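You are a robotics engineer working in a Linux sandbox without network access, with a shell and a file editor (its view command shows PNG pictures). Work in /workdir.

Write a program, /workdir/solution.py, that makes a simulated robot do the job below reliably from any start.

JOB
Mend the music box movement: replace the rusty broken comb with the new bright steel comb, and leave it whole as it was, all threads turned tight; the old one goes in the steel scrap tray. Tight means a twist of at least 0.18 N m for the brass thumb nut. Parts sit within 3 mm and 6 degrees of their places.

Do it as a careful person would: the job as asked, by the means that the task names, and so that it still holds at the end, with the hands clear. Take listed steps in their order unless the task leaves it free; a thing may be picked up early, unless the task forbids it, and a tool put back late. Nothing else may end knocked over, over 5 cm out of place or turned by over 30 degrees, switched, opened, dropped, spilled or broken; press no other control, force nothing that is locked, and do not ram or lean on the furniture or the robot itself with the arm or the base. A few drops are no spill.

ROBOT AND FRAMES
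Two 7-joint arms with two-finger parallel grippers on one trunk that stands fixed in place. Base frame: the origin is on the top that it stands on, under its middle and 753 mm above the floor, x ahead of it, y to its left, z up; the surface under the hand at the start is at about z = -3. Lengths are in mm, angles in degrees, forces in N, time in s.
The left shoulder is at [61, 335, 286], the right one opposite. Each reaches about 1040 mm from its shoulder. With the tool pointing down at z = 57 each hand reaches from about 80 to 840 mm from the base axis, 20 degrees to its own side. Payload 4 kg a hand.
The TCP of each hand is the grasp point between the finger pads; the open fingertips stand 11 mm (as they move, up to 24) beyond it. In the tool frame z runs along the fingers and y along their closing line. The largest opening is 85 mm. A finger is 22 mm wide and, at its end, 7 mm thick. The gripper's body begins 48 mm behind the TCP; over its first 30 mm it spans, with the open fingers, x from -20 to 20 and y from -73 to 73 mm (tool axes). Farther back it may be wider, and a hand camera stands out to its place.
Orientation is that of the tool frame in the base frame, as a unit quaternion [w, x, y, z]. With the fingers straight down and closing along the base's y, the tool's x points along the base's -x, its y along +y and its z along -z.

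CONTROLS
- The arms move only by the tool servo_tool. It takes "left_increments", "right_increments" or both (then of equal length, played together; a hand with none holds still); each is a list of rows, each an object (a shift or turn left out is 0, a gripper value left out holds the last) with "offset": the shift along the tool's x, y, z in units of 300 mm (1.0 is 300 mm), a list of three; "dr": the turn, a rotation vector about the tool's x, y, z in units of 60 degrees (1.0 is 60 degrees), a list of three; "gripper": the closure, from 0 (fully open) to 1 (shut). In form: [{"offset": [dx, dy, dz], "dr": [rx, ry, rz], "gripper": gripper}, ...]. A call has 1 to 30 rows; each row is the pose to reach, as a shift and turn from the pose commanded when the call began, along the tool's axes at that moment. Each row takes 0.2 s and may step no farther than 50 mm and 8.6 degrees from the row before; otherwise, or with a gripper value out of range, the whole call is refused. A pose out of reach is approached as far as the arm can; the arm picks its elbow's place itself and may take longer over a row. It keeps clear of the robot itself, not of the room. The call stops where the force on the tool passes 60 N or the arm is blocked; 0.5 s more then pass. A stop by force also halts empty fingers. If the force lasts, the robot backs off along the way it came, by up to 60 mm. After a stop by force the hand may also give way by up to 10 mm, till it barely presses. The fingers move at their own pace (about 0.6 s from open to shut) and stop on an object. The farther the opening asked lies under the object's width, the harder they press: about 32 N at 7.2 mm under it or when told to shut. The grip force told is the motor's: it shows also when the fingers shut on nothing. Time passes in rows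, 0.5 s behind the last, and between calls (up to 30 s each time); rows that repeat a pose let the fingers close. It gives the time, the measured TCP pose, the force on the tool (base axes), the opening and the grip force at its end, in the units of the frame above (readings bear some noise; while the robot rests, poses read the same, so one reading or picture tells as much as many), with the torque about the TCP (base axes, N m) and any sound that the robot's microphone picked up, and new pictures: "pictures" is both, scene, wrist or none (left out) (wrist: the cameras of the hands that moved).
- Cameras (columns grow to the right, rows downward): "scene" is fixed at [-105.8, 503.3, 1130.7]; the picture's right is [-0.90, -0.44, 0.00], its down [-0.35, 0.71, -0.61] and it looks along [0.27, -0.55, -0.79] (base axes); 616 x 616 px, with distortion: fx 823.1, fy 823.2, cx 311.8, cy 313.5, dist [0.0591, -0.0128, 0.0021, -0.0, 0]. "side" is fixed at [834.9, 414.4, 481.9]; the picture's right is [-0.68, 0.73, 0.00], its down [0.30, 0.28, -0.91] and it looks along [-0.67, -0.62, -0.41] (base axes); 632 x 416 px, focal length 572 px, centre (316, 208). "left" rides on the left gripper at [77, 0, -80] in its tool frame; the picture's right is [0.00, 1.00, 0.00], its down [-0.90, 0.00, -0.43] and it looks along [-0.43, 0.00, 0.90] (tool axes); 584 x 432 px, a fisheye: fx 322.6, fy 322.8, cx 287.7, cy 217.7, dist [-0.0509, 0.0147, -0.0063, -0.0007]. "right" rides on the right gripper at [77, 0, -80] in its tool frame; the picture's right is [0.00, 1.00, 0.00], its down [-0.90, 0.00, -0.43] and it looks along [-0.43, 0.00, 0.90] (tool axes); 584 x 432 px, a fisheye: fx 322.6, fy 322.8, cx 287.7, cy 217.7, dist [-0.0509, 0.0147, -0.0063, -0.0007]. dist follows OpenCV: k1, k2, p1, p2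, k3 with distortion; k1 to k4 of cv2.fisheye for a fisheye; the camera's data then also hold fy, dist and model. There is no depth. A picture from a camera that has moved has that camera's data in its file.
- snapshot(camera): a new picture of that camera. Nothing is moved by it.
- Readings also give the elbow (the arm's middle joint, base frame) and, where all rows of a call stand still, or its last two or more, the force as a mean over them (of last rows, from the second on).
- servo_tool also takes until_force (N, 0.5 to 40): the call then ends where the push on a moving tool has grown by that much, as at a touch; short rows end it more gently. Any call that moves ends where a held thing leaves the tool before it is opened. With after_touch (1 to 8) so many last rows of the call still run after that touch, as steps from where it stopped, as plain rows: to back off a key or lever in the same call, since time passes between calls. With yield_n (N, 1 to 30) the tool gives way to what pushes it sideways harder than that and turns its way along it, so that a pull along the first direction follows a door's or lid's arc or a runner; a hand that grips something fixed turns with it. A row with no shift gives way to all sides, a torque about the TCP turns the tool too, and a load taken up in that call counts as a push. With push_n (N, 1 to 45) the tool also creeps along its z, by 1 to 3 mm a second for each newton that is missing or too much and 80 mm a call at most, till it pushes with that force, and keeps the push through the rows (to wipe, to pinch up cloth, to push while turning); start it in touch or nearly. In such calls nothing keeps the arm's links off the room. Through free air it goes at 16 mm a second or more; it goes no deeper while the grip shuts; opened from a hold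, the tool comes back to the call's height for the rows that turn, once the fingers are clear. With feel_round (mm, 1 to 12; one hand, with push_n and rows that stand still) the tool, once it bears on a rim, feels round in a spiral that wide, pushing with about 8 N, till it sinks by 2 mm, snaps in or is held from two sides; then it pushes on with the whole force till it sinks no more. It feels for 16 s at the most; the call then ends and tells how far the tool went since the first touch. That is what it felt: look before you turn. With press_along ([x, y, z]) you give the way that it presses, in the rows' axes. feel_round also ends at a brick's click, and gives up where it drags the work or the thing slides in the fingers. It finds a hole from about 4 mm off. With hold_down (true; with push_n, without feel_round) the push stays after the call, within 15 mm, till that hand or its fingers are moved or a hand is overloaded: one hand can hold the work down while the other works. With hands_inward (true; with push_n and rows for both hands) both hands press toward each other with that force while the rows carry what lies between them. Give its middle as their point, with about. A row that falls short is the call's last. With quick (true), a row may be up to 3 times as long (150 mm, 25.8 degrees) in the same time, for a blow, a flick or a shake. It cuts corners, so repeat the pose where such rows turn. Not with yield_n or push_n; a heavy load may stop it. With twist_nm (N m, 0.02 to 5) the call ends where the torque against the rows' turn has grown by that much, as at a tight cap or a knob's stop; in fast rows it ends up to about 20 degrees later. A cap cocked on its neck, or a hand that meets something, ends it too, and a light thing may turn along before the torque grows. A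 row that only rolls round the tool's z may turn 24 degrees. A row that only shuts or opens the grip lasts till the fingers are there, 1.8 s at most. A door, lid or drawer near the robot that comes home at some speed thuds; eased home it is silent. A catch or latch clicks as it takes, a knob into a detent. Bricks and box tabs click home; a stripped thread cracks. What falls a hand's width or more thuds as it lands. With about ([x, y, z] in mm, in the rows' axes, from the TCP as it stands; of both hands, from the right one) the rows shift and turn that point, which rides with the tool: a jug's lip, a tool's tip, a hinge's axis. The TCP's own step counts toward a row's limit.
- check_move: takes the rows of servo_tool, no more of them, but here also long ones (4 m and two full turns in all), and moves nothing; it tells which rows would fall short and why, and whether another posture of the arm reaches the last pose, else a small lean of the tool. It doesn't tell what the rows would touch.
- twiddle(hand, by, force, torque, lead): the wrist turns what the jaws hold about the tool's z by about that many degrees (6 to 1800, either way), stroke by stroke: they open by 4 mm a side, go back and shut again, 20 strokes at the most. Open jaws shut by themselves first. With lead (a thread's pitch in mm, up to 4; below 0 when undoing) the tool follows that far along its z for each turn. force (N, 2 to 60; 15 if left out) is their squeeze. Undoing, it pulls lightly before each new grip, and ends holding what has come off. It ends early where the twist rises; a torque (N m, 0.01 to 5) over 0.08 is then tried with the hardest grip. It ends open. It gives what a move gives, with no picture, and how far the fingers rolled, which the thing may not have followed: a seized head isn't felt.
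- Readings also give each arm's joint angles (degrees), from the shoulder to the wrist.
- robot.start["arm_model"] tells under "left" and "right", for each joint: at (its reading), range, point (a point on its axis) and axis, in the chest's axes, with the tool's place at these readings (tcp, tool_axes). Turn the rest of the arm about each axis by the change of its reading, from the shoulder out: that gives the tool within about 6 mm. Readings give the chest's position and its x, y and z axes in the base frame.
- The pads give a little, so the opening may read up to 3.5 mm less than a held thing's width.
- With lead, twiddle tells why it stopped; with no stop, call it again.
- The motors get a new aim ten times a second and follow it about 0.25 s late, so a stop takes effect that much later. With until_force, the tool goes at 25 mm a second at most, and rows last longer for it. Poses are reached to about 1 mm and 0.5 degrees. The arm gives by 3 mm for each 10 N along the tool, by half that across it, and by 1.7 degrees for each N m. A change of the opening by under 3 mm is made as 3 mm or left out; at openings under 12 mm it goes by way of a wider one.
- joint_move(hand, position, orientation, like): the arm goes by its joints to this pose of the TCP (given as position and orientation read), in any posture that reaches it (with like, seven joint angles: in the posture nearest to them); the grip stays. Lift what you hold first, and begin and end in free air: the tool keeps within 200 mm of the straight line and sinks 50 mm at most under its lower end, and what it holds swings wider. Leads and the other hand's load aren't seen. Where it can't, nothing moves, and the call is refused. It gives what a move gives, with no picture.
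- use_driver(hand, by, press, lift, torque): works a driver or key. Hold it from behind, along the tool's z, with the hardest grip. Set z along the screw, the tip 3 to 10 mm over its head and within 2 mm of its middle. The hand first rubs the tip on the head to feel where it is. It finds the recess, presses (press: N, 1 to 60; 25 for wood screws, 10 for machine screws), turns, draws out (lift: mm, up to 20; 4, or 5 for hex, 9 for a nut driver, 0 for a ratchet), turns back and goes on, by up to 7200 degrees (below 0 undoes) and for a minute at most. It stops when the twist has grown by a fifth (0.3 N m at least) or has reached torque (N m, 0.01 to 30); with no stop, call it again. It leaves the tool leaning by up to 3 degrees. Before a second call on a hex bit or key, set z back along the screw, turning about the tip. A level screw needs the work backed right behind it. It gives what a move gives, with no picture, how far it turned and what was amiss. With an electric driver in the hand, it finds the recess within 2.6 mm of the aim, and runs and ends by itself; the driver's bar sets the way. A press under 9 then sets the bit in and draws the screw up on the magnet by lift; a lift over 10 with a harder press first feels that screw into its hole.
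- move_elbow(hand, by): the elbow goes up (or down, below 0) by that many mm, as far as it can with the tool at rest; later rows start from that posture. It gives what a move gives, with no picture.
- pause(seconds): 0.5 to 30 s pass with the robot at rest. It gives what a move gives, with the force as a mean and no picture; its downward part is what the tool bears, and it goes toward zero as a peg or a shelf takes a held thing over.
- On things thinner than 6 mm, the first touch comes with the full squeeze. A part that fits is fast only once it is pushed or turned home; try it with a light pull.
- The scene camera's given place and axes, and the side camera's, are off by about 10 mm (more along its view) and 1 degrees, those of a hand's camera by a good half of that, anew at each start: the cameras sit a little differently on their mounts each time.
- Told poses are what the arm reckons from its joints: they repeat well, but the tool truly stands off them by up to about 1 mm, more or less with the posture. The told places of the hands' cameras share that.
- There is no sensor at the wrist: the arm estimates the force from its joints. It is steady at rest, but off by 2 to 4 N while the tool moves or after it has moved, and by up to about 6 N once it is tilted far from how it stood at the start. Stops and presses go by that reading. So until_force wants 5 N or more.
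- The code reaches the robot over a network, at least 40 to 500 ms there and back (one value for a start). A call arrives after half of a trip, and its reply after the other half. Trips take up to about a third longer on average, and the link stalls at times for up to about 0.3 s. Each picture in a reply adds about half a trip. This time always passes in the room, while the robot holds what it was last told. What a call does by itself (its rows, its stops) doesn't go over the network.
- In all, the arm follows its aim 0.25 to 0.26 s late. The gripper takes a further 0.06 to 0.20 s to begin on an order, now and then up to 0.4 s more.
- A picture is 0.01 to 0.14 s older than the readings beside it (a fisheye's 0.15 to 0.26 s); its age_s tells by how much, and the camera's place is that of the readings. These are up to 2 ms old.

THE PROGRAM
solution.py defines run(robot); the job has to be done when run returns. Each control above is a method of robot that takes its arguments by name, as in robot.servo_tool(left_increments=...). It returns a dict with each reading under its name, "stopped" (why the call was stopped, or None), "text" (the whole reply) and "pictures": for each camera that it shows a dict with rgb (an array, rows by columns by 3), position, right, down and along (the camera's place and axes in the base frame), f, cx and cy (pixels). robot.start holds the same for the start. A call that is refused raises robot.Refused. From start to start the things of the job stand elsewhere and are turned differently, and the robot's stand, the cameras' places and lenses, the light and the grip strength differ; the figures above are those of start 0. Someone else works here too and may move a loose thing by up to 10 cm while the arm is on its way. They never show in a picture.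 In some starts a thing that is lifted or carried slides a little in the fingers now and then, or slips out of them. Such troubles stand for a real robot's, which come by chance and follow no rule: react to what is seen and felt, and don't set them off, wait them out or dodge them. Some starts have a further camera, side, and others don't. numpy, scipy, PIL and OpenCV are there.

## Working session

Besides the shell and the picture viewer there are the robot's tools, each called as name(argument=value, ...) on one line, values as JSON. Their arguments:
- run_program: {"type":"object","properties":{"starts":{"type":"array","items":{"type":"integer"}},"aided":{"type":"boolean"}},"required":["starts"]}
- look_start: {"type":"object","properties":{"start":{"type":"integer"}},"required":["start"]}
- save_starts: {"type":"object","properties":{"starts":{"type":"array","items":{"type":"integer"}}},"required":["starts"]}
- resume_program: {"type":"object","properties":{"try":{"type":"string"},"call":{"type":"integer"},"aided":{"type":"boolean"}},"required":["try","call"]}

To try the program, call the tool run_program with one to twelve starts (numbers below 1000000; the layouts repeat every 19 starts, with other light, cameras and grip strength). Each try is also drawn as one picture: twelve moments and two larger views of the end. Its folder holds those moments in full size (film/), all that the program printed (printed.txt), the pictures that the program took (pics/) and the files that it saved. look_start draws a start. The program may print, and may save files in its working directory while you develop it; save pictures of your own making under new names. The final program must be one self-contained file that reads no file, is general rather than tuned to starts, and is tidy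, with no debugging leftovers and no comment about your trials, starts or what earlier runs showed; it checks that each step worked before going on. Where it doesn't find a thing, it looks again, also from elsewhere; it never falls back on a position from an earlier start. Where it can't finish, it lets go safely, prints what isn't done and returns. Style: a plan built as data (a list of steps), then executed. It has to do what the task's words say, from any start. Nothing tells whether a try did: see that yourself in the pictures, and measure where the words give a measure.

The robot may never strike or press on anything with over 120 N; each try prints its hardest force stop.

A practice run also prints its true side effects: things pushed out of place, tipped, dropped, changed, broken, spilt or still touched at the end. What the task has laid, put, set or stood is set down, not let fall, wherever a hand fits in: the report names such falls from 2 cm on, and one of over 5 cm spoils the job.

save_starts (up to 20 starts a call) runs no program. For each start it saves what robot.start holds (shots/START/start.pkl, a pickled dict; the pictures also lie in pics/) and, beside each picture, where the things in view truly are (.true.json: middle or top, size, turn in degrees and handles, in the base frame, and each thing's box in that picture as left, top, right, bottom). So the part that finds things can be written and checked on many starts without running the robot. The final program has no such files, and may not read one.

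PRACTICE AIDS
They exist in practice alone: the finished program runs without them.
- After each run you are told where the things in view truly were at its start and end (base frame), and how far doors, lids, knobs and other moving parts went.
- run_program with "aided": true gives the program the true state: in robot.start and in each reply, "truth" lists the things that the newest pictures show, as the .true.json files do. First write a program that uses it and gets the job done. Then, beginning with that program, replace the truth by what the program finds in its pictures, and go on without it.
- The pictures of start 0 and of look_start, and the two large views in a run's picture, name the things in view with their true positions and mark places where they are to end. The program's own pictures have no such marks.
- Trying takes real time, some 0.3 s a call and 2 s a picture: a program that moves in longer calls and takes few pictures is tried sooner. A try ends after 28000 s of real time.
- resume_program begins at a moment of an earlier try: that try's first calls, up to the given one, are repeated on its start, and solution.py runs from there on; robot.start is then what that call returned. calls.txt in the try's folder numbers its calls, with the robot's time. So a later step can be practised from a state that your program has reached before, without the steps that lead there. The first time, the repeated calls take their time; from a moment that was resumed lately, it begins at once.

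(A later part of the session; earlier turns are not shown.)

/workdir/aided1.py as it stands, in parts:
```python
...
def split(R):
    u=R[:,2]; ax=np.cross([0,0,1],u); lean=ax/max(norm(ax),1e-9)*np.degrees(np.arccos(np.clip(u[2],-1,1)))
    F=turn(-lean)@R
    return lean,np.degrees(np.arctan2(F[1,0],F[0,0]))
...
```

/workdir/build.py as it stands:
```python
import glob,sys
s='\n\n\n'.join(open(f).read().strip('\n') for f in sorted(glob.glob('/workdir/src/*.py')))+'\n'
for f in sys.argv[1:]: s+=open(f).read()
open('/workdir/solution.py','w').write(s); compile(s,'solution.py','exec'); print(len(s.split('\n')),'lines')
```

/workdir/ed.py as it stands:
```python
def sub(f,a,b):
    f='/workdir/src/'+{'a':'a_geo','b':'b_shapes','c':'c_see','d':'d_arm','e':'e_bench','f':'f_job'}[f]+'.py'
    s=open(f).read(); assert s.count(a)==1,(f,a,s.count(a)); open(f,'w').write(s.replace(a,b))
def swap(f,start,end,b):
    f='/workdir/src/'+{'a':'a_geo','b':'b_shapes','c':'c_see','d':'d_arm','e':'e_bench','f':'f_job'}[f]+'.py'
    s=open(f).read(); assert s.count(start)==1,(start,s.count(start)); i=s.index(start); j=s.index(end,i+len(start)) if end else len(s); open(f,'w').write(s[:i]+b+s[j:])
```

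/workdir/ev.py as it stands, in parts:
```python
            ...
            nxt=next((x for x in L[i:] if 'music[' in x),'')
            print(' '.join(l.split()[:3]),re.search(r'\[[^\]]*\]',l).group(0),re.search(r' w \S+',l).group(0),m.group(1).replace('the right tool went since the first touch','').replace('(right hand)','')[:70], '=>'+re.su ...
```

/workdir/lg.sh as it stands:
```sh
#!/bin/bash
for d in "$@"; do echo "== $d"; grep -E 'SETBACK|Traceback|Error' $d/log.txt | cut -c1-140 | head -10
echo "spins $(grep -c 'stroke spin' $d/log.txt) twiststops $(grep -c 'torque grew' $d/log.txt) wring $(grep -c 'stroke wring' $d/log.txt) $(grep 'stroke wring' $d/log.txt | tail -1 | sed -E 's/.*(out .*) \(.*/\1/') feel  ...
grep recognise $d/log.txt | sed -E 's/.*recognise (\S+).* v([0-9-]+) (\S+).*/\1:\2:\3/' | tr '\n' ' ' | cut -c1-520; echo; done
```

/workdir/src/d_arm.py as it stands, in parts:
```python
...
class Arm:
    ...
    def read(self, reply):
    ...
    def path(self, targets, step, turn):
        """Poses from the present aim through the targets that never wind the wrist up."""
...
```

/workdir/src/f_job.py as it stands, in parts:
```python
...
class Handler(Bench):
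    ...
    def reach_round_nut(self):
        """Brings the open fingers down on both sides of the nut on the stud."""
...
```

```bash
cd /workdir && grep -lE 'release new comb.* h8[0-9]' runs/02[2345]_*/log.txt; f=$(grep -lE 'release new comb.* h8[0-9]' runs/02[2345]_*/log.txt | head -1); grep -B42 -A6 -E 'release new comb.* h8[0-9]' $f | grep -v 'settle miss' | sed -E 's/Tz.*J \[[^]]*\]//; s/right tool went since the first touch//; s/stopped in row [0-9]+ .right hand.//' | cut -c1-170
```

```text
runs/022_start299/log.txt
 488.5    . r #293 [261.5  23.5 110.6] y-180 t0 F [-0.7  0.4 -1.7]  
 490.1    . r #294 [262.3  24.  105.7] y-180 t0 F [-1.  -0.4  0.7]  until_force 
 491.3    . r #295 [262.3  23.9 105.7] y-180 t0 F [-1.3  0.1  0.2]  until_force 
 495.8    . r #296 [260.7  23.7  98.2] y-180 t0 F [1.2 0.  2.6]  feel_round the : [-1.4, -0.3, -7.5] | : it sank and bears again, or is held from two sides; the commanded
 496.9    . r #297 [260.7  23.7  98.2] y-180 t0 F [1.1 0.  2.4]  until_force 
 504.3    . r #298 [260.4  24.5  97.6] y-180 t1 F [ 2.9 -0.1  0.2]  feel_round the : [-0.3, 0.7, -0.6] | : it sank and bears again, or is held from two sides; the command
 505.5    . r #299 [260.4  24.6  97.6] y-180 t1 F [ 2.6 -1.3  0.9]  until_force 
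 506.9    . r #300 [259.1  23.8 107.6] y-180 t1 F [-1.2 -0.7 -2.3]  
 506.9    . look 71
 508.3    . r #302 [259.3  23.7 115.4] y-180 t1 F [ 1.1  0.9 -3.2]  
 508.3    . look 72
 508.3 SETBACK in slip_on the new comb does not go over the stud
 509.5    . r #304 [259.5  24.1 133.2] y-180 t1 F [-1.7  0.4 -4.3]  
 509.5    . check every row is in reach
 509.5 choose new comb hold [ 0.5  0.  24.6] p0.0 w52 goal [ 0.  0. 40.] t0 (0s)
 511.9    . r #306 [260.2  23.1 116.9] y-180 t0 F [-3.   1.6 -1.4]  
 511.9    . look 73
 511.9 check_hold [ 0.5  0.  24.6] p0.0 new comb at[274.2  23.   97.8] y0 t0 ERR[-0.8  0.  -3.2] y-180 (t169)
 511.9 check_hold v73 [ 0.7  0.  24.8] p2.8 new comb at[274.6  23.   96.9] y0 t3 ERR[-0.4 -0.  -4.1] y-180 (t169) L0.56 (0s)
 511.9 track movement at[291.4  24.1  45. ] y0 t0 ERR[0.4 0.1 0. ] y0 (t0) L0.89 (0s)
 513.0    . r #308 [258.3  23.2 110.7] y-180 t3 F [-0.9 -0.9 -1.7]  
 513.8    . r #309 [259.3  23.7 110.6] y-180 t3 F [-1.6  0.1 -1.4]  
 514.6    . r #310 [259.2  23.6 110.5] y-180 t3 F [-1.6  0.2 -1.3]  
 515.4    . r #311 [259.2  24.5 111.4] y-180 t3 F [-1.9  0.6 -1.4]  
 517.1    . r #312 [258.4  24.  104.5] y-180 t3 F [-2.4 -1.3  0.4]  until_force 
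 518.8    . r #313 [258.9  24.1  99.1] y-180 t3 F [-1.3 -1.   2.3]  until_force 
 519.9    . r #314 [258.9  24.1  99.1] y-180 t3 F [-0.8 -1.1  2.4]  until_force 
 527.9    . r #315 [251.7  23.8  99. ] y180 t3 F [-1.3 -7.   5.1]  feel_round the : [-7.2, -0.3, -0.1]
 529.1    . r #316 [251.8  23.9  98.9] y180 t3 F [-0.4 -4.3  0.6]  until_force 
 539.5    . r #317 [244.7  26.8  98.7] y180 t3 F [-3.8 -5.5  7.8]  feel_round the : [-6.9, 2.7, -0.1]
 540.7    . r #318 [244.9  26.9  98.6] y180 t2 F [-2.9 -2.4  2.4]  until_force 
 542.1    . r #319 [246.   28.  105.6] y180 t3 F [ -1.1  -1.7 -10.5]  
 542.1    . look 74
 543.5    . r #321 [246.1  27.9 115.5] y180 t3 F [-0.1 -0.7 -9.9]  
 543.5    . look 75
 544.9    . r #323 [246.2  28.7 120.2] y180 t3 F [-2.   0.2 -1.4]  until_force 
 544.9 release new comb at[261.7  28.6 101. ] y-0 t0 ERR[-0.3  0.6 -1. ] y-179 (t175) h87.4
 546.3    . r #324 [246.2  28.7 119.9] y180 t3 F [-0.3  0.9  1.2]  
 546.3 SETBACK in draw_off the new comb does not come off the stud
 547.5    . r #325 [246.2  28.7 119.9] y180 t3 F [-0.2  0.9  1.2]  
 548.5    . r #326 [246.2  28.2 131.8] y180 t3 F [ 0.4  1.4 -0.6]  
 552.7    . r #327 [195.5  81.2 129.4] y-58 t0 F [0.4 0.7 1.7]  
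 552.7    . look 76
```

```bash
cd /workdir && cat tq.py; cat > t27.py <<'EOF'
import glob,re,numpy as np,sys
for d in sorted(glob.glob('runs/02[345]_*')):
    L=open(d+'/log.txt').read().split('\n'); idle=[]; on=False; out=[]
    for l in L:
        if '==== tighten' in l: on=True
        if '==== straighten' in l: on=False
        m=re.search(r'\. r #.* Tz (\S+) w (\S+) g(\d+)',l)
        if m:
            t,w,g=map(float,m.groups())
            if g<5: idle.append(t); out+=['|']*(on and out[-1:]!=['|'])
            elif on: out.append('%d'%round(100*(t-np.median(idle[-15:]))))
    print(d[14:],' '.join(out))
EOF
python t27.py
```

```text
import sys,re,glob,numpy as np
for d in sorted(sum([glob.glob(f'runs/{a}*') for a in sys.argv[1:]],[])):
    L=open(d+'/log.txt').read()
    if 'stroke wring' not in L: continue
    R=[tuple(map(float,m)) for m in re.findall(r'\. r #\d+ .* y(\S+) t\d+ F .* Tz (\S+) w (\S+) g(\d+)',L[:L.rindex('stroke wring')])]
    idle=np.median([r[1] for r in R if r[3]<5][-15:]); k=len(R)-1
    while R[k][3]<5: k-=1
    print(d[5:],'g%d'%R[k][3],' '.join('%.2f/%.1f'%(r[1]-idle,r[2]) if r[3]>5 else '--' for r in R[k-8:k+1]))
294 | 0 0 -5 3 1 5 9 16 6 11 1 | -9 -8 0 0 4 16 0 12 20 31 36 | 12 14 28 4 -28 26 44 58 |
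303 | 14 17 22 30 -5 8 13 8 13 11 26 | 7 8 -7 -7 -11 11 21 -2 8 -10 24 | -18 -21 39 34 44 |
304 | -1 -4 0 5 -14 -6 -6 5 5 17 6 | 2 2 3 -4 16 16 21 22 45 21 6 | -4 -5 -2 -2 34 46 41 |
305 | -3 -2 12 18 17 12 5 22 29 6 12 | 15 18 30 37 38 52 |
306 | 15 17 25 25 22 18 11 25 29 19 7 | -5 4 2 -16 -9 40 48 47 |
307 | 20 21 21 26 32 21 8 15 16 17 18 | -4 -2 10 -2 -3 16 28 22 33 60 |
308 | -1 1 15 4 12 2 5 4 9 15 -3 | -6 -8 4 8 4 5 -4 1 8 12 27 | 5 13 34 23 49 |
309 | 2 3 11 3 7 7 6 19 31 40 43 |
405 | 7 8 4 7 6 -4 -6 -9 -12 -18 -4 | -6 -5 -9 -5 3 13 20 9 17 46 34 | 13 19 59 47 |
407 | 10 11 11 11 12 8 16 13 4 -2 -5 | -9 -9 0 -6 1 15 14 23 31 35 15 | -9 -1 0 -10 33 41 50 |
408 | -1 -1 -2 6 -6 0 -10 19 11 16 -2 | -11 -10 -17 5 -14 -2 2 17 15 15 31 | 1 1 29 56 37 |
409 | 5 6 14 12 11 6 9 16 13 29 25 | -2 -6 7 36 43 49 |
410 | 5 6 -4 -17 11 -3 12 7 11 0 0 | 2 4 -4 -5 2 14 16 26 28 34 19 | -14 -7 8 12 -7 39 41 43 |
411 | -10 -9 -2 15 1 3 13 11 19 27 47 | 1 7 -2 27 58 55 |
412 | 24 23 16 7 36 32 -7 35 21 43 49 |
413 | 21 22 24 1 18 2 15 7 2 -4 15 | 8 8 3 4 12 8 31 25 30 12 5 | -4 -12 -17 18 50 62 |
414 | 5 7 14 -1 19 6 4 5 16 7 7 | -1 1 -7 -8 3 11 23 23 11 36 43 | 27 28 18 7 -6 41 49 68 |
415 | 11 14 2 13 15 16 15 3 5 14 -14 | 24 23 33 0 -10 19 35 31 29 34 |
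416 | 12 13 24 23 25 14 12 10 22 14 21 | 0 3 -8 -8 7 -6 6 12 12 23 16 | 0 0 28 48 67 |
417 | 11 8 18 8 5 15 19 -7 20 14 8 | -6 -7 21 12 -4 24 21 38 34 39 |
1007 | -7 -7 -6 -6 6 2 7 2 3 12 17 | 1 0 6 12 3 25 29 8 10 -1 43 | -10 -5 47 50 33 |
1008 | 3 3 15 17 11 19 2 1 9 -2 1 | -17 -14 -6 8 4 -12 -2 8 17 12 29 | -4 -3 16 43 44 48 |
1009 | 7 8 6 1 14 12 27 39 29 14 18 | -19 -12 32 -4 8 -14 39 46 34 |
1010 | 14 14 16 -6 19 15 2 15 11 10 13 | -5 -2 -4 -1 11 16 10 -5 16 40 44 | -8 -6 43 32 |
1011 | 3 0 -14 10 -19 8 10 9 6 -7 -23 | 1 0 -2 1 23 23 18 46 22 16 16 | 12 11 14 9 41 34 72 |
1012 | 7 9 3 -2 5 11 7 8 6 3 5 | -8 -6 -3 10 15 26 24 52 47 |
1013 | -5 -2 4 4 10 8 12 9 32 37 49 |
1014 | 2 1 0 4 6 3 10 10 -1 6 20 | 0 -1 6 12 15 21 39 30 68 |
1015 | -7 -8 -8 4 -2 23 -2 11 -9 6 -8 | -2 -1 8 -6 6 1 2 10 8 5 26 | -12 -8 27 21 56 45 |
1016 | 8 9 8 4 15 11 9 5 11 25 27 | -2 -5 7 17 44 63 |
1017 | 6 6 10 13 6 2 14 5 11 -10 6 | 2 1 -14 0 -4 -1 9 1 19 22 28 | 14 21 40 34 50 |
1018 | 14 13 4 3 5 15 5 -2 3 3 1 | -7 -6 7 10 4 3 11 15 28 29 67 |
```

```bash
cd /workdir && grep -B8 -A2 '==== straighten' runs/025_start1012/log.txt | cut -c1-130; cat > solution.py <<'EOF'
def run(robot):
    def go(rows, **k):
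        r = robot.servo_tool(right_increments=rows, **k)
        extra = [l for l in r['text'].split('\n') if not l.startswith(('time_s', 'left_', 'right_', 'chest'))]
        print(r['right_ft_torque'][2], r['right_gripper_width'], r['right_grip_force'], r['right_contact_force'][2], str(extra)[:90] if 'stops so far' not in str(extra) or len(extra) > 1 else '')
    go([{"gripper": 1}])
    go([{"offset": [0, 0, 5 / 300]}])
    for _ in range(16):
        go([{"dr": [0, 0, 2 / 60]}, {"dr": [0, 0, 4 / 60]}])
    go([{"gripper": 0.5}])
    go([{"offset": [0, 0, -40 / 300]}])
EOF
```

```text
 653.0    . r #362 [270.4  -1.8  86.2] y-49 t0 F [-0.9  0.4  6.1] Tz 0.27 w 24.8 g42 J [ 13  79 -99 114  77  94   3] 
 654.2    . r #363 [270.3  -1.7  86.2] y-56 t0 F [-0.7  1.2  5.9] Tz 0.55 w 25.2 g41 J [ 13  79 -98 114  77  93  -4] 
 655.4    . r #364 [270.3  -1.7  86.1] y-63 t0 F [-1.2  0.1  5.4] Tz 0.5 w 25.2 g42 J [ 13  78 -98 114  76  92 -10] 
 656.8    . r #365 [270.3  -1.7  86.1] y-63 t0 F [-1.5  1.2  0.3] Tz 0.06 w 38.0 g0 J [ 13  78 -98 114  76  92 -10] 
 657.7    . r #366 [270.2  -1.7  86. ] y-64 t0 F [-1.3  1.6  0.6] Tz 0.06 w 38.0 g0 J [ 13  78 -98 114  76  92 -11] 
 657.7    . look 83
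 657.7 track movement at[300.6  -2.2  35.3] y-1 t0 L0.89 (0s)
 657.7 stroke wring [63.   1.5] out 1 drag -0.0 up -81 nut None mv None (0s)
 657.7 carry_out ==== straighten () #367
 659.1    . r #368 [270.1  -1.9 122.5] y-64 t0 F [-0.8  1.4  0.1] Tz -0.08 w 38.0 g0 J [  13   75 -101  112   72   94  -10] 
 662.9    . r #369 [271.   -1.5 116.1] y179 t0 F [0.  0.5 1.9] Tz 0.19 w 62.0 g0 J [  12   60  -84  112   63   75 -119] 
```

resume_program(try="025_start1012", call=366)

```text
start 1012: the program ran to its end; ended at 678 s after 20 calls; force stops 0; side effects: none; picture: runs/026_start1012/film.png
truly, at the start (base frame, mm): music box movement middle [299.0, -1.0, 35.0], turned -91.0 degrees; bright steel comb middle [203.0, 188.0, 4.0], turned -19.0 degrees; black clamp bar middle [269.0, -1.0, 54.0], turned -91.0 degrees; brass thumb nut middle [269.0, -1.0, 66.0], turned -91.0 degrees; rusty broken comb middle [283.0, -1.0, 44.0], turned -91.0 degrees; steel scrap tray top [275.0, -191.0, 2.0], turned -91.0 degrees; music box movement leaflet middle [524.0, 13.0, 123.0], turned -91.0 degrees; blue model chapel middle [693.0, -284.0, 72.0], turned 89.0 degrees; yellow model bakery middle [695.0, -171.0, 60.0], turned 89.0 degrees; steel scrap tray middle [275.0, -191.0, 7.0], turned -91.0 degrees; red project board middle [299.0, -1.0, -6.0], turned -91.0 degrees; green model mill middle [704.0, 266.0, 65.0], turned 89.0 degrees; white plug middle [792.0, -215.0, 5.0], turned 89.0 degrees; black light hub middle [698.0, -9.0, 24.0], turned 89.0 degrees
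truly, at the end (base frame, mm): music box movement middle [300.0, -3.0, 35.0], turned -93.0 degrees; bright steel comb middle [284.0, -3.0, 44.0], turned -93.0 degrees; black clamp bar middle [271.0, -2.0, 54.0], turned -92.0 degrees; brass thumb nut middle [270.0, -2.0, 66.0], turned -93.0 degrees; rusty broken comb middle [276.0, -191.0, 8.0], turned 179.0 degrees; steel scrap tray top [276.0, -191.0, 2.0], turned -91.0 degrees; red project board middle [300.0, -1.0, -6.0], turned -91.0 degrees; steel scrap tray middle [276.0, -191.0, 7.0], turned -91.0 degrees; music box movement leaflet middle [524.0, 13.0, 123.0], turned -91.0 degrees; black light hub middle [698.0, -9.0, 24.0], turned 89.0 degrees
0.16 25.2 41.8 1.1 ["right joints allow a turn about the tool's z of: [300.0, -190.0]"]
0.18 25.2 41.9 12.6 ["right joints allow a turn about the tool's z of: [300.0, -190.0]"]
0.66 25.2 41.2 12.2 ["right joints allow a turn about the tool's z of: [290.0, -190.0]"]
0.45 26.0 41.8 12.0 ["right joints allow a turn about the tool's z of: [290.0, -200.0]"]
0.54 26.4 41.8 9.3 ["right joints allow a turn about the tool's z of: [280.0, -200.0]"]
0.5 26.8 42.5 10.8 ["right joints allow a turn about the tool's z of: [280.0, -200.0]"]
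0.4 26.8 41.8 10.1 ["right joints allow a turn about the tool's z of: [280.0, -210.0]"]
0.28 26.8 41.8 7.0 ["right joints allow a turn about the tool's z of: [270.0, -210.0]"]
0.29 26.8 41.3 6.0 ["right joints allow a turn about the tool's z of: [270.0, -220.0]"]
0.24 26.8 41.5 4.8 ["right joints allow a turn about the tool's z of: [260.0, -220.0]"]
0.14 26.4 41.6 5.2 ["right joints allow a turn about the tool's z of: [260.0, -220.0]"]
0.04 26.0 41.8 4.8 ["right joints allow a turn about the tool's z of: [260.0, -230.0]"]
0.07 25.2 41.8 5.6 ["right joints allow a turn about the tool's z of: [250.0, -230.0]"]
0.44 24.8 41.7 4.3 ["right joints allow a turn about the tool's z of: [250.0, -240.0]"]
0.71 25.2 41.7 3.1 ["right joints allow a turn about the tool's z of: [240.0, -240.0]"]
0.58 25.6 41.4 2.8 ["right joints allow a turn about the tool's z of: [240.0, -240.0]"]
0.51 26.0 41.3 3.3 ["right joints allow a turn about the tool's z of: [240.0, -250.0]"]
0.54 26.4 41.6 4.6 ["right joints allow a turn about the tool's z of: [230.0, -250.0]"]
0.07 43.2 0.1 1.0 ["right joints allow a turn about the tool's z of: [230.0, -250.0]"]
-0.02 43.2 0.1 -0.4 ["right joints allow a turn about the tool's z of: [220.0, -250.0]"]
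```

```bash
cd /workdir && cat > /tmp/e.py <<'EOF'
import sys; sys.path.insert(0,'/workdir')
from ed import sub
sub('f','''        """Turns on till the nut is tight, bearing down the harder the more the movement turns along."""
        self.reach_round_nut()
        dragged = 0
''','''        """Turns on till two strokes feel tight, bearing down the harder the more the movement turns along."""
        self.reach_round_nut()
        dragged = tight_strokes = 0
''')
sub('f','''            if tight:
                return
''','''            tight_strokes += tight
            if tight_strokes > 1:
                return
''')
EOF
python /tmp/e.py; python build.py dbg.py
```

```text
1595 lines
```

run_program(starts=[1019,1020,1021,1022,1023,1024,1025,2021,2022,2028,2030,2031])

```text
start 1019: the program ran to its end; ended at 720 s after 405 calls; force stops 0; side effects: none; picture: runs/027_start1019/film.png
truly, at the start (base frame, mm): music box movement middle [258.0, 15.0, 37.0], turned -75.0 degrees; bright steel comb middle [148.0, 209.0, 5.0], turned -18.0 degrees; black clamp bar middle [229.0, 8.0, 55.0], turned -75.0 degrees; brass thumb nut middle [229.0, 8.0, 67.0], turned -75.0 degrees; rusty broken comb middle [242.0, 11.0, 45.0], turned -75.0 degrees; steel scrap tray top [287.0, -173.0, 4.0], turned -75.0 degrees; red model lodge middle [596.0, 298.0, 64.0], turned 105.0 degrees; music box movement leaflet middle [463.0, 96.0, 124.0], turned -75.0 degrees; green model mill middle [568.0, 407.0, 66.0], turned 105.0 degrees; steel scrap tray middle [287.0, -173.0, 9.0], turned -75.0 degrees; black light hub middle [637.0, 141.0, 26.0], turned 105.0 degrees; yellow model bakery middle [678.0, -16.0, 61.0], turned 105.0 degrees; blue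 model chapel middle [706.0, -125.0, 73.0], turned 105.0 degrees; red project board middle [258.0, 15.0, -4.0], turned -75.0 degrees; white plug middle [725.0, 195.0, 7.0], turned 105.0 degrees; brown project board middle [739.0, 168.0, 11.0], turned 105.0 degrees
truly, at the end (base frame, mm): music box movement middle [259.0, 12.0, 37.0], turned -83.0 degrees; bright steel comb middle [243.0, 10.0, 45.0], turned -84.0 degrees; black clamp bar middle [230.0, 9.0, 55.0], turned -83.0 degrees; brass thumb nut middle [229.0, 8.0, 67.0], turned -101.0 degrees; rusty broken comb middle [288.0, -173.0, 9.0], turned 15.0 degrees; steel scrap tray top [287.0, -173.0, 4.0], turned -75.0 degrees
The comb is replaced and the nut is tight.

start 1020: the program ran to its end; ended at 748 s after 429 calls; force stops 0; side effects: none; picture: runs/027_start1020/film.png
truly, at the start (base frame, mm): music box movement middle [260.0, -16.0, 37.0], turned -91.0 degrees; bright steel comb middle [162.0, 196.0, 5.0], turned -139.0 degrees; black clamp bar middle [230.0, -15.0, 55.0], turned -91.0 degrees; brass thumb nut middle [230.0, -15.0, 67.0], turned -91.0 degrees; rusty broken comb middle [244.0, -15.0, 46.0], turned -91.0 degrees; steel scrap tray top [237.0, -205.0, 4.0], turned -91.0 degrees; yellow model bakery middle [656.0, -185.0, 62.0], turned 89.0 degrees; blue model chapel middle [654.0, -298.0, 74.0], turned 89.0 degrees; music box movement leaflet middle [479.0, -19.0, 125.0], turned -91.0 degrees; red model lodge middle [662.0, 139.0, 64.0], turned 89.0 degrees; green model mill middle [664.0, 252.0, 67.0], turned 89.0 degrees; black light hub middle [659.0, -23.0, 26.0], turned 89.0 degrees; steel scrap tray middle [237.0, -205.0, 9.0], turned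 -91.0 degrees; white plug middle [753.0, -229.0, 7.0], turned 89.0 degrees; red project board middle [260.0, -16.0, -4.0], turned -91.0 degrees; brown project board middle [764.0, -24.0, 11.0], turned 89.0 degrees
truly, at the end (base frame, mm): music box movement middle [257.0, -16.0, 37.0], turned -91.0 degrees; bright steel comb middle [241.0, -15.0, 45.0], turned -92.0 degrees; black clamp bar middle [227.0, -15.0, 55.0], turned -91.0 degrees; brass thumb nut middle [227.0, -15.0, 67.0], turned -24.0 degrees; rusty broken comb middle [234.0, -206.0, 10.0], turned 178.0 degrees; steel scrap tray top [236.0, -205.0, 4.0], turned -91.0 degrees
Setback: the nut slipped out of the fingers
The comb is replaced and the nut is tight.

start 1021: the program ran to its end; ended at 730 s after 385 calls; force stops 0; side effects: none; picture: runs/027_start1021/film.png
truly, at the start (base frame, mm): music box movement middle [291.0, 25.0, 36.0], turned -90.0 degrees; bright steel comb middle [194.0, 222.0, 5.0], turned 113.0 degrees; black clamp bar middle [261.0, 25.0, 55.0], turned -90.0 degrees; brass thumb nut middle [261.0, 25.0, 67.0], turned -90.0 degrees; rusty broken comb middle [275.0, 25.0, 45.0], turned -90.0 degrees; steel scrap tray top [273.0, -165.0, 3.0], turned -90.0 degrees; music box movement leaflet middle [510.0, 57.0, 124.0], turned -91.0 degrees; steel scrap tray middle [273.0, -165.0, 8.0], turned -90.0 degrees; yellow model bakery middle [691.0, -134.0, 61.0], turned 90.0 degrees; red project board middle [291.0, 25.0, -5.0], turned -90.0 degrees; green model mill middle [688.0, 303.0, 66.0], turned 90.0 degrees; blue model chapel middle [692.0, -247.0, 73.0], turned 90.0 degrees
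truly, at the end (base frame, mm): music box movement middle [293.0, 24.0, 36.0], turned -93.0 degrees; bright steel comb middle [277.0, 24.0, 45.0], turned -94.0 degrees; black clamp bar middle [264.0, 25.0, 55.0], turned -93.0 degrees; brass thumb nut middle [263.0, 25.0, 67.0], turned -116.0 degrees; rusty broken comb middle [272.0, -165.0, 9.0], turned 180.0 degrees; steel scrap tray top [273.0, -165.0, 3.0], turned -90.0 degrees
The comb is replaced and the nut is tight.

start 1022: the program ran to its end; ended at 950 s after 529 calls; force stops 0; side effects: none; picture: runs/027_start1022/film.png
truly, at the start (base frame, mm): music box movement middle [250.0, -21.0, 42.0], turned -94.0 degrees; bright steel comb middle [161.0, 218.0, 8.0], turned -72.0 degrees; black clamp bar middle [220.0, -19.0, 61.0], turned -94.0 degrees; brass thumb nut middle [220.0, -19.0, 73.0], turned -94.0 degrees; rusty broken comb middle [234.0, -20.0, 51.0], turned -94.0 degrees; steel scrap tray top [217.0, -209.0, 9.0], turned -94.0 degrees; music box movement leaflet middle [465.0, -107.0, 130.0], turned -94.0 degrees; yellow model bakery middle [637.0, -209.0, 67.0], turned 86.0 degrees; red model lodge middle [659.0, 114.0, 70.0], turned 86.0 degrees; green model mill middle [666.0, 227.0, 72.0], turned 86.0 degrees; steel scrap tray middle [217.0, -209.0, 14.0], turned -94.0 degrees; red project board middle [250.0, -21.0, 1.0], turned -94.0 degrees; white plug middle [744.0, -84.0, 12.0], turned 86.0 degrees; brown project board middle [753.0, -55.0, 16.0], turned 86.0 degrees; white lead middle [829.0, -323.0, 8.0]; white plug middle [748.0, -25.0, 12.0], turned 86.0 degrees
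truly, at the end (base frame, mm): music box movement middle [250.0, -20.0, 42.0], turned -94.0 degrees; bright steel comb middle [234.0, -19.0, 51.0], turned -94.0 degrees; black clamp bar middle [220.0, -18.0, 61.0], turned -93.0 degrees; brass thumb nut middle [220.0, -18.0, 73.0], turned -11.0 degrees; rusty broken comb middle [218.0, -211.0, 15.0], turned 177.0 degrees; steel scrap tray top [217.0, -209.0, 9.0], turned -94.0 degrees
Setback: the left arm did not get through
The comb is replaced and the nut is tight.

start 1023: the program ran to its end; ended at 716 s after 403 calls; force stops 0; side effects: none; picture: runs/027_start1023/film.png
truly, at the start (base frame, mm): music box movement middle [249.0, -21.0, 38.0], turned -102.0 degrees; bright steel comb middle [257.0, 182.0, 6.0], turned -108.0 degrees; black clamp bar middle [220.0, -15.0, 56.0], turned -102.0 degrees; brass thumb nut middle [220.0, -15.0, 68.0], turned -102.0 degrees; rusty broken comb middle [233.0, -18.0, 46.0], turned -102.0 degrees; steel scrap tray top [189.0, -202.0, 5.0], turned -102.0 degrees; blue model chapel middle [580.0, -375.0, 74.0], turned 78.0 degrees; yellow model bakery middle [604.0, -264.0, 62.0], turned 78.0 degrees; white plug middle [691.0, -327.0, 8.0], turned 78.0 degrees; white plug middle [667.0, -440.0, 8.0], turned 78.0 degrees; music box movement leaflet middle [461.0, -73.0, 125.0], turned -102.0 degrees; black light hub middle [639.0, -106.0, 27.0], turned 78.0 degrees; white plug middle [729.0, -156.0, 8.0], turned 78.0 degrees; white lead middle [778.0, -405.0, 4.0]; brown project board middle [742.0, -128.0, 12.0], turned 78.0 degrees; white lead middle [815.0, -234.0, 4.0]
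truly, at the end (base frame, mm): music box movement middle [251.0, -24.0, 38.0], turned -105.0 degrees; bright steel comb middle [235.0, -20.0, 46.0], turned -105.0 degrees; black clamp bar middle [222.0, -16.0, 56.0], turned -105.0 degrees; brass thumb nut middle [222.0, -17.0, 68.0], turned -117.0 degrees; rusty broken comb middle [189.0, -203.0, 10.0], turned 169.0 degrees; steel scrap tray top [189.0, -202.0, 5.0], turned -102.0 degrees
The comb is replaced and the nut is tight.

start 1024: the program ran to its end; ended at 782 s after 404 calls; force stops 0; side effects: none; picture: runs/027_start1024/film.png
truly, at the start (base frame, mm): music box movement middle [275.0, -58.0, 41.0], turned -100.0 degrees; bright steel comb middle [206.0, 106.0, 11.0], turned -87.0 degrees; black clamp bar middle [246.0, -53.0, 59.0], turned -100.0 degrees; brass thumb nut middle [246.0, -52.0, 71.0], turned -100.0 degrees; rusty broken comb middle [259.0, -55.0, 50.0], turned -100.0 degrees; steel scrap tray top [221.0, -241.0, 8.0], turned -100.0 degrees; music box movement leaflet middle [493.0, -85.0, 129.0], turned -101.0 degrees; red model lodge middle [697.0, 30.0, 68.0], turned 80.0 degrees; green model mill middle [717.0, 141.0, 71.0], turned 80.0 degrees; steel scrap tray middle [221.0, -241.0, 13.0], turned -100.0 degrees; black light hub middle [668.0, -129.0, 30.0], turned 80.0 degrees; yellow model bakery middle [639.0, -289.0, 66.0], turned 80.0 degrees; blue model chapel middle [619.0, -400.0, 78.0], turned 80.0 degrees; red project board middle [275.0, -58.0, 0.0], turned -100.0 degrees; white plug middle [770.0, -118.0, 11.0], turned 80.0 degrees; brown project board middle [771.0, -148.0, 15.0], turned 80.0 degrees
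truly, at the end (base frame, mm): music box movement middle [276.0, -58.0, 41.0], turned -101.0 degrees; bright steel comb middle [260.0, -56.0, 49.0], turned -101.0 degrees; black clamp bar middle [247.0, -53.0, 59.0], turned -100.0 degrees; brass thumb nut middle [247.0, -53.0, 71.0], turned -150.0 degrees; rusty broken comb middle [222.0, -242.0, 14.0], turned 170.0 degrees; steel scrap tray top [222.0, -241.0, 8.0], turned -100.0 degrees
Setback: the bar slipped out of the fingers
The comb is replaced and the nut is tight.

start 1025: the program ran to its end; ended at 857 s after 411 calls; force stops 0; side effects: none; picture: runs/027_start1025/film.png
truly, at the start (base frame, mm): music box movement middle [214.0, -5.0, 38.0], turned -103.0 degrees; bright steel comb middle [154.0, 180.0, 7.0], turned -42.0 degrees; black clamp bar middle [185.0, 2.0, 56.0], turned -103.0 degrees; brass thumb nut middle [185.0, 2.0, 68.0], turned -103.0 degrees; rusty broken comb middle [198.0, -1.0, 46.0], turned -103.0 degrees; steel scrap tray top [152.0, -185.0, 5.0], turned -103.0 degrees; yellow model bakery middle [567.0, -251.0, 63.0], turned 77.0 degrees; blue model chapel middle [542.0, -361.0, 75.0], turned 77.0 degrees; music box movement leaflet middle [424.0, -39.0, 126.0], turned -103.0 degrees; black light hub middle [603.0, -93.0, 27.0], turned 77.0 degrees; green model mill middle [664.0, 175.0, 68.0], turned 77.0 degrees; white plug middle [653.0, -314.0, 8.0], turned 77.0 degrees; white plug middle [692.0, -144.0, 8.0], turned 77.0 degrees; red model lodge middle [639.0, 65.0, 65.0], turned 77.0 degrees; brown project board middle [706.0, -116.0, 12.0], turned 77.0 degrees; white plug middle [705.0, -86.0, 8.0], turned 77.0 degrees
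truly, at the end (base frame, mm): music box movement middle [213.0, -3.0, 38.0], turned -104.0 degrees; bright steel comb middle [197.0, 1.0, 46.0], turned -104.0 degrees; black clamp bar middle [183.0, 4.0, 56.0], turned -104.0 degrees; brass thumb nut middle [183.0, 4.0, 68.0], turned 162.0 degrees; rusty broken comb middle [152.0, -185.0, 10.0], turned 168.0 degrees; steel scrap tray top [152.0, -185.0, 5.0], turned -103.0 degrees
Setback: the fingers do not get round the nut
The comb is replaced and the nut is tight.

start 2021: the program ran to its end; ended at 777 s after 406 calls; force stops 0; side effects: none; picture: runs/027_start2021/film.png
truly, at the start (base frame, mm): music box movement middle [218.0, -5.0, 36.0], turned -105.0 degrees; bright steel comb middle [151.0, 171.0, 2.0], turned -170.0 degrees; black clamp bar middle [189.0, 2.0, 54.0], turned -105.0 degrees; brass thumb nut middle [189.0, 2.0, 66.0], turned -105.0 degrees; rusty broken comb middle [202.0, -1.0, 45.0], turned -105.0 degrees; steel scrap tray top [150.0, -184.0, 3.0], turned -105.0 degrees; yellow model bakery middle [563.0, -263.0, 61.0], turned 75.0 degrees; blue model chapel middle [535.0, -372.0, 73.0], turned 75.0 degrees; music box movement leaflet middle [430.0, -69.0, 124.0], turned -104.0 degrees; white plug middle [647.0, -328.0, 6.0], turned 75.0 degrees; black light hub middle [604.0, -106.0, 25.0], turned 75.0 degrees; white plug middle [618.0, -441.0, 6.0], turned 75.0 degrees; white plug middle [692.0, -159.0, 6.0], turned 75.0 degrees; green model mill middle [673.0, 160.0, 66.0], turned 75.0 degrees; brown project board middle [706.0, -132.0, 10.0], turned 75.0 degrees; red model lodge middle [645.0, 51.0, 63.0], turned 75.0 degrees
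truly, at the end (base frame, mm): music box movement middle [219.0, -4.0, 36.0], turned -106.0 degrees; bright steel comb middle [203.0, 0.0, 44.0], turned -106.0 degrees; black clamp bar middle [190.0, 4.0, 54.0], turned -106.0 degrees; brass thumb nut middle [190.0, 4.0, 66.0], turned -176.0 degrees; rusty broken comb middle [152.0, -185.0, 9.0], turned 166.0 degrees; steel scrap tray top [151.0, -184.0, 3.0], turned -105.0 degrees
The comb is replaced and the nut is tight.

start 2022: the program ran to its end; ended at 791 s after 401 calls; force stops 0; side effects: none; picture: runs/027_start2022/film.png
truly, at the start (base frame, mm): music box movement middle [289.0, 10.0, 43.0], turned -85.0 degrees; bright steel comb middle [156.0, 179.0, 7.0], turned 66.0 degrees; black clamp bar middle [259.0, 7.0, 62.0], turned -85.0 degrees; brass thumb nut middle [259.0, 7.0, 74.0], turned -85.0 degrees; rusty broken comb middle [272.0, 8.0, 52.0], turned -85.0 degrees; steel scrap tray top [286.0, -181.0, 10.0], turned -85.0 degrees; music box movement leaflet middle [512.0, 0.0, 131.0], turned -85.0 degrees; steel scrap tray middle [286.0, -181.0, 15.0], turned -85.0 degrees; yellow model bakery middle [701.0, -114.0, 68.0], turned 95.0 degrees; red project board middle [289.0, 10.0, 2.0], turned -85.0 degrees; red model lodge middle [671.0, 208.0, 71.0], turned 95.0 degrees; blue model chapel middle [711.0, -227.0, 80.0], turned 95.0 degrees; green model mill middle [660.0, 321.0, 73.0], turned 95.0 degrees; black light hub middle [686.0, 47.0, 32.0], turned 95.0 degrees
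truly, at the end (base frame, mm): music box movement middle [289.0, 10.0, 43.0], turned -85.0 degrees; bright steel comb middle [272.0, 9.0, 52.0], turned -85.0 degrees; black clamp bar middle [259.0, 7.0, 62.0], turned -85.0 degrees; brass thumb nut middle [259.0, 7.0, 74.0], turned -119.0 degrees; rusty broken comb middle [288.0, -182.0, 16.0], turned -174.0 degrees; steel scrap tray top [286.0, -181.0, 10.0], turned -85.0 degrees
The comb is replaced and the nut is tight.

start 2028: the program ran to its end; ended at 782 s after 421 calls; force stops 0; side effects: none; picture: runs/027_start2028/film.png
truly, at the start (base frame, mm): music box movement middle [291.0, 25.0, 35.0], turned -90.0 degrees; bright steel comb middle [194.0, 222.0, 4.0], turned 113.0 degrees; black clamp bar middle [261.0, 25.0, 54.0], turned -90.0 degrees; brass thumb nut middle [261.0, 25.0, 66.0], turned -90.0 degrees; rusty broken comb middle [275.0, 25.0, 44.0], turned -90.0 degrees; steel scrap tray top [273.0, -165.0, 2.0], turned -90.0 degrees; music box movement leaflet middle [510.0, 57.0, 123.0], turned -91.0 degrees; green model mill middle [688.0, 303.0, 65.0], turned 90.0 degrees; red model lodge middle [689.0, 190.0, 63.0], turned 90.0 degrees; steel scrap tray middle [273.0, -165.0, 7.0], turned -90.0 degrees; yellow model bakery middle [691.0, -134.0, 60.0], turned 90.0 degrees; blue model chapel middle [692.0, -247.0, 72.0], turned 90.0 degrees; red project board middle [291.0, 25.0, -6.0], turned -90.0 degrees; black light hub middle [690.0, 28.0, 24.0], turned 90.0 degrees
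truly, at the end (base frame, mm): music box movement middle [292.0, 27.0, 35.0], turned -90.0 degrees; bright steel comb middle [276.0, 27.0, 44.0], turned -90.0 degrees; black clamp bar middle [262.0, 26.0, 54.0], turned -90.0 degrees; brass thumb nut middle [262.0, 27.0, 66.0], turned -6.0 degrees; rusty broken comb middle [272.0, -166.0, 8.0], turned -180.0 degrees; steel scrap tray top [273.0, -165.0, 2.0], turned -90.0 degrees
Setback: the nut slipped out of the fingers
The comb is replaced and the nut is tight.

start 2030: the program ran to its end; ended at 715 s after 414 calls; force stops 0; side effects: none; picture: runs/027_start2030/film.png
truly, at the start (base frame, mm): music box movement middle [249.0, -21.0, 37.0], turned -102.0 degrees; bright steel comb middle [257.0, 182.0, 5.0], turned -108.0 degrees; black clamp bar middle [220.0, -15.0, 55.0], turned -102.0 degrees; brass thumb nut middle [220.0, -15.0, 67.0], turned -102.0 degrees; rusty broken comb middle [233.0, -18.0, 45.0], turned -102.0 degrees; steel scrap tray top [189.0, -202.0, 4.0], turned -102.0 degrees; music box movement leaflet middle [461.0, -73.0, 124.0], turned -102.0 degrees; yellow model bakery middle [604.0, -264.0, 61.0], turned 78.0 degrees; blue model chapel middle [580.0, -375.0, 73.0], turned 78.0 degrees; red model lodge middle [673.0, 52.0, 64.0], turned 78.0 degrees; green model mill middle [697.0, 163.0, 66.0], turned 78.0 degrees; red project board middle [249.0, -21.0, -4.0], turned -102.0 degrees; black light hub middle [639.0, -106.0, 26.0], turned 78.0 degrees; white plug middle [691.0, -327.0, 7.0], turned 78.0 degrees; white plug middle [704.0, -269.0, 7.0], turned 78.0 degrees; white plug middle [729.0, -156.0, 7.0], turned 78.0 degrees
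truly, at the end (base frame, mm): music box movement middle [248.0, -22.0, 37.0], turned -102.0 degrees; bright steel comb middle [232.0, -19.0, 45.0], turned -103.0 degrees; black clamp bar middle [219.0, -16.0, 55.0], turned -103.0 degrees; brass thumb nut middle [219.0, -16.0, 67.0], turned -167.0 degrees; rusty broken comb middle [189.0, -203.0, 9.0], turned 168.0 degrees; steel scrap tray top [189.0, -202.0, 4.0], turned -102.0 degrees
The comb is replaced and the nut is tight.

start 2031: the program ran to its end; ended at 734 s after 406 calls; force stops 0; side effects: none; picture: runs/027_start2031/film.png
truly, at the start (base frame, mm): music box movement middle [275.0, -58.0, 37.0], turned -100.0 degrees; bright steel comb middle [206.0, 106.0, 7.0], turned -87.0 degrees; black clamp bar middle [246.0, -53.0, 55.0], turned -100.0 degrees; brass thumb nut middle [246.0, -52.0, 67.0], turned -100.0 degrees; rusty broken comb middle [259.0, -55.0, 45.0], turned -100.0 degrees; steel scrap tray top [221.0, -241.0, 4.0], turned -100.0 degrees; blue model chapel middle [619.0, -400.0, 73.0], turned 80.0 degrees; yellow model bakery middle [639.0, -289.0, 61.0], turned 80.0 degrees; music box movement leaflet middle [493.0, -85.0, 124.0], turned -101.0 degrees; white plug middle [707.0, -462.0, 7.0], turned 80.0 degrees; white plug middle [728.0, -348.0, 7.0], turned 80.0 degrees; red project board middle [275.0, -58.0, -4.0], turned -100.0 degrees; black light hub middle [668.0, -129.0, 26.0], turned 80.0 degrees; white lead middle [817.0, -423.0, 3.0]; white plug middle [759.0, -176.0, 7.0], turned 80.0 degrees; steel scrap tray middle [221.0, -241.0, 9.0], turned -100.0 degrees
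truly, at the end (base frame, mm): music box movement middle [276.0, -60.0, 37.0], turned -100.0 degrees; bright steel comb middle [260.0, -57.0, 45.0], turned -100.0 degrees; black clamp bar middle [247.0, -55.0, 55.0], turned -100.0 degrees; brass thumb nut middle [246.0, -55.0, 67.0], turned -172.0 degrees; rusty broken comb middle [222.0, -242.0, 9.0], turned 169.0 degrees; steel scrap tray top [222.0, -241.0, 4.0], turned -100.0 degrees
The comb is replaced and the nut is tight.
```

```bash
cd /workdir; ./lg.sh runs/027_* | grep -vE '^(new|$)' | sed 's/nut None mv None//' | cut -c1-110; sed -i "s/'runs\/02\[345\]_\*'/'runs\/'+sys.argv[1]/" t27.py; python t27.py '027_*'; grep -B7 -A12 SETBACK runs/027_start1025/log.txt | cut -c1-200
```

```text
== runs/027_start1019
spins 26 twiststops 0 wring 4 out 1 drag -0.1 up -150  feel 1 reach 0 end  719.7 
== runs/027_start1020
 229.3 SETBACK in draw_off the nut slipped out of the fingers
spins 26 twiststops 0 wring 3 out 1 drag -0.0 up -80  feel 0 reach 0 end  747.6 
== runs/027_start1021
spins 26 twiststops 0 wring 3 out 1 drag 3.8 up -68  feel 0 reach 0 end  729.8 
== runs/027_start1022
 520.8 SETBACK in choose the left arm did not get through
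spins 26 twiststops 0 wring 3 out 1 drag 0.1 up -115  feel 0 reach 2 end  949.9 
== runs/027_start1023
spins 26 twiststops 0 wring 3 out 1 drag 2.9 up -77  feel 0 reach 0 end  716.2 
== runs/027_start1024
 471.6 SETBACK in carry the bar slipped out of the fingers
spins 26 twiststops 0 wring 3 out 1 drag 0.2 up -109  feel 0 reach 0 end  781.5 
== runs/027_start1025
 582.5 SETBACK in reach_round_nut the fingers do not get round the nut
spins 26 twiststops 0 wring 4 out 1 drag 0.3 up -128  feel 0 reach 0 end  856.7 
== runs/027_start2021
spins 26 twiststops 0 wring 3 out 1 drag 1.1 up -100  feel 0 reach 0 end  776.7 
== runs/027_start2022
spins 26 twiststops 0 wring 4 out 1 drag 0.2 up -129  feel 0 reach 0 end  790.5 
== runs/027_start2028
 242.8 SETBACK in carry the nut slipped out of the fingers
 286.4 drag_clear SETBACK drag nut at[278.2  79.6  29.8] y173 t180
spins 26 twiststops 0 wring 3 out 1 drag 0.2 up -66  feel 0 reach 0 end  781.9 
== runs/027_start2030
spins 26 twiststops 0 wring 4 out 1 drag 0.2 up -135  feel 0 reach 0 end  714.6 
== runs/027_start2031
spins 26 twiststops 0 wring 4 out 1 drag 0.1 up -136  feel 1 reach 0 end  733.8 
1019 | 10 9 10 -2 0 -1 4 9 16 8 23 | -15 -17 -3 11 7 1 -6 -2 0 -8 -4 | -1 -3 -8 21 22 25 23 58 | 10 16 39 32 24 |
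1020 | -2 -1 1 7 12 17 27 7 -11 14 24 | -13 -19 -14 -5 33 34 52 | 17 19 52 38 |
1021 | 15 12 19 11 11 8 10 22 26 12 37 | 4 8 13 28 39 62 | 7 5 65 66 |
1022 | 2 3 9 9 -9 17 13 11 15 20 12 | 1 2 5 -5 7 6 20 16 25 30 59 | 1 3 55 46 44 |
1023 | 8 9 17 10 10 6 12 14 5 28 36 | -9 -17 3 18 39 41 51 | 4 7 50 58 |
1024 | 5 7 12 14 10 2 2 -2 16 8 5 | -3 -1 -2 -20 4 -4 3 19 31 39 53 | -4 3 36 49 |
1025 | 9 11 0 2 -7 6 -8 -9 -2 -3 -5 | -11 -8 2 -4 -3 5 12 12 13 22 29 | 1 0 38 51 57 | 4 10 50 41 |
2021 | 10 9 2 18 18 -18 9 12 12 37 39 | -2 -7 47 29 21 | -6 12 31 27 3 -3 11 36 34 |
2022 | -1 -1 8 7 0 -5 3 -1 3 6 16 | 3 3 7 10 -4 5 1 8 7 -2 0 | -12 -5 18 44 46 | 3 11 47 43 |
2028 | 4 5 -2 -3 5 1 2 14 12 28 47 | -2 1 38 39 52 | 7 19 42 32 |
2030 | 0 0 7 10 2 11 13 6 2 0 5 | -3 -2 4 -4 6 4 1 14 2 18 10 | -9 -5 32 35 42 | 20 25 48 42 37 |
2031 | 1 -3 7 -2 3 0 0 0 10 6 7 | 5 6 1 4 4 5 8 18 15 18 0 | -4 -8 -18 29 37 42 | 8 11 34 24 |
 574.5 recognise nut v64-65 0.70 nut at[184.2   4.1  75. ] y74 t0 (0s)
 574.5 carry_out ==== run_nut_down () #268
 576.7    . r #269 [183.8   4.1 126.7] y-120 t0 F [ 0.8  2.  -0.5] Tz -0.15 w 85.2 g0 J [ 59  22 -14 118   8  40 -18] 
 578.6    . r #270 [183.9   4.1 126.9] y-90 t0 F [-1.7 -0.3 -0.6] Tz 0.12 w 38.4 g0 J [ 53  23 -22 118  13  41   7] 
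 578.6    . look 66
 578.6 track movement at[213.3  -3.1  38.2] y-14 t0 L0.85 (0s)
 582.5    . r #272 [184.2   4.3  99. ] y-90 t0 F [1.  2.1 1.6] Tz -0.04 w 38.4 g0 J [ 55  27 -20 120  16  36   5] until_force 
 582.5 SETBACK in reach_round_nut the fingers do not get round the nut
 584.0    . r #273 [184.1   4.2  98.8] y-90 t0 F [1.1 2.1 1.4] Tz -0.03 w 44.4 g0 J [ 55  27 -20 120  16  36   5] 
 585.2    . r #274 [184.1   3.8 126.5] y-90 t0 F [-0.6  0.   0.7] Tz -0.02 w 44.4 g0 J [ 53  23 -22 118  13  41   7] 
 586.6    . r #275 [184.1   3.8 127.3] y-90 t0 F [-0.4  0.8 -0.2] Tz -0.03 w 38.4 g0 J [ 53  23 -22 118  13  41   7] 
 586.6    . look 67
 586.6 track movement at[213.2  -2.9  38.2] y-14 t0 L0.82 (0s)
 590.4    . r #277 [183.9   3.9  96.2] y-90 t0 F [-0.5  1.2  1.7] Tz 0.16 w 38.4 g0 J [ 54  27 -20 120  16  35   5] until_force 
 592.4    . r #278 [184.1   4.8  96.4] y-2 t0 F [-0.6  0.4 -0.2] Tz 0.04 w 38.4 g0 J [ 31  38 -56 119  45  47  63] 
 593.9    . r #279 [184.5   3.8  96.1] y-2 t0 F [-1.  -0.3  2.3] Tz 0.05 w 25.9 g19 J [ 31  38 -56 119  45  46  63] 
 597.6    . r #280 [183.5   3.9  95.7] y-167 t0 F [-2.2 -0.7  1.5] Tz 0.06 w 24.8 g20 J [ 62  26 -10 120   7  34 -63] 
 599.0    . r #281 [183.5   3.9  95.7] y-166 t0 F [-1.  -0.5  1. ] Tz 0.04 w 38.4 g0 J [ 62  26 -10 120   7  34 -63] 
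 599.0    . look 68
 599.0 track movement at[212.8  -3.   38.2] y-14 t0 L0.85 (0s)
```

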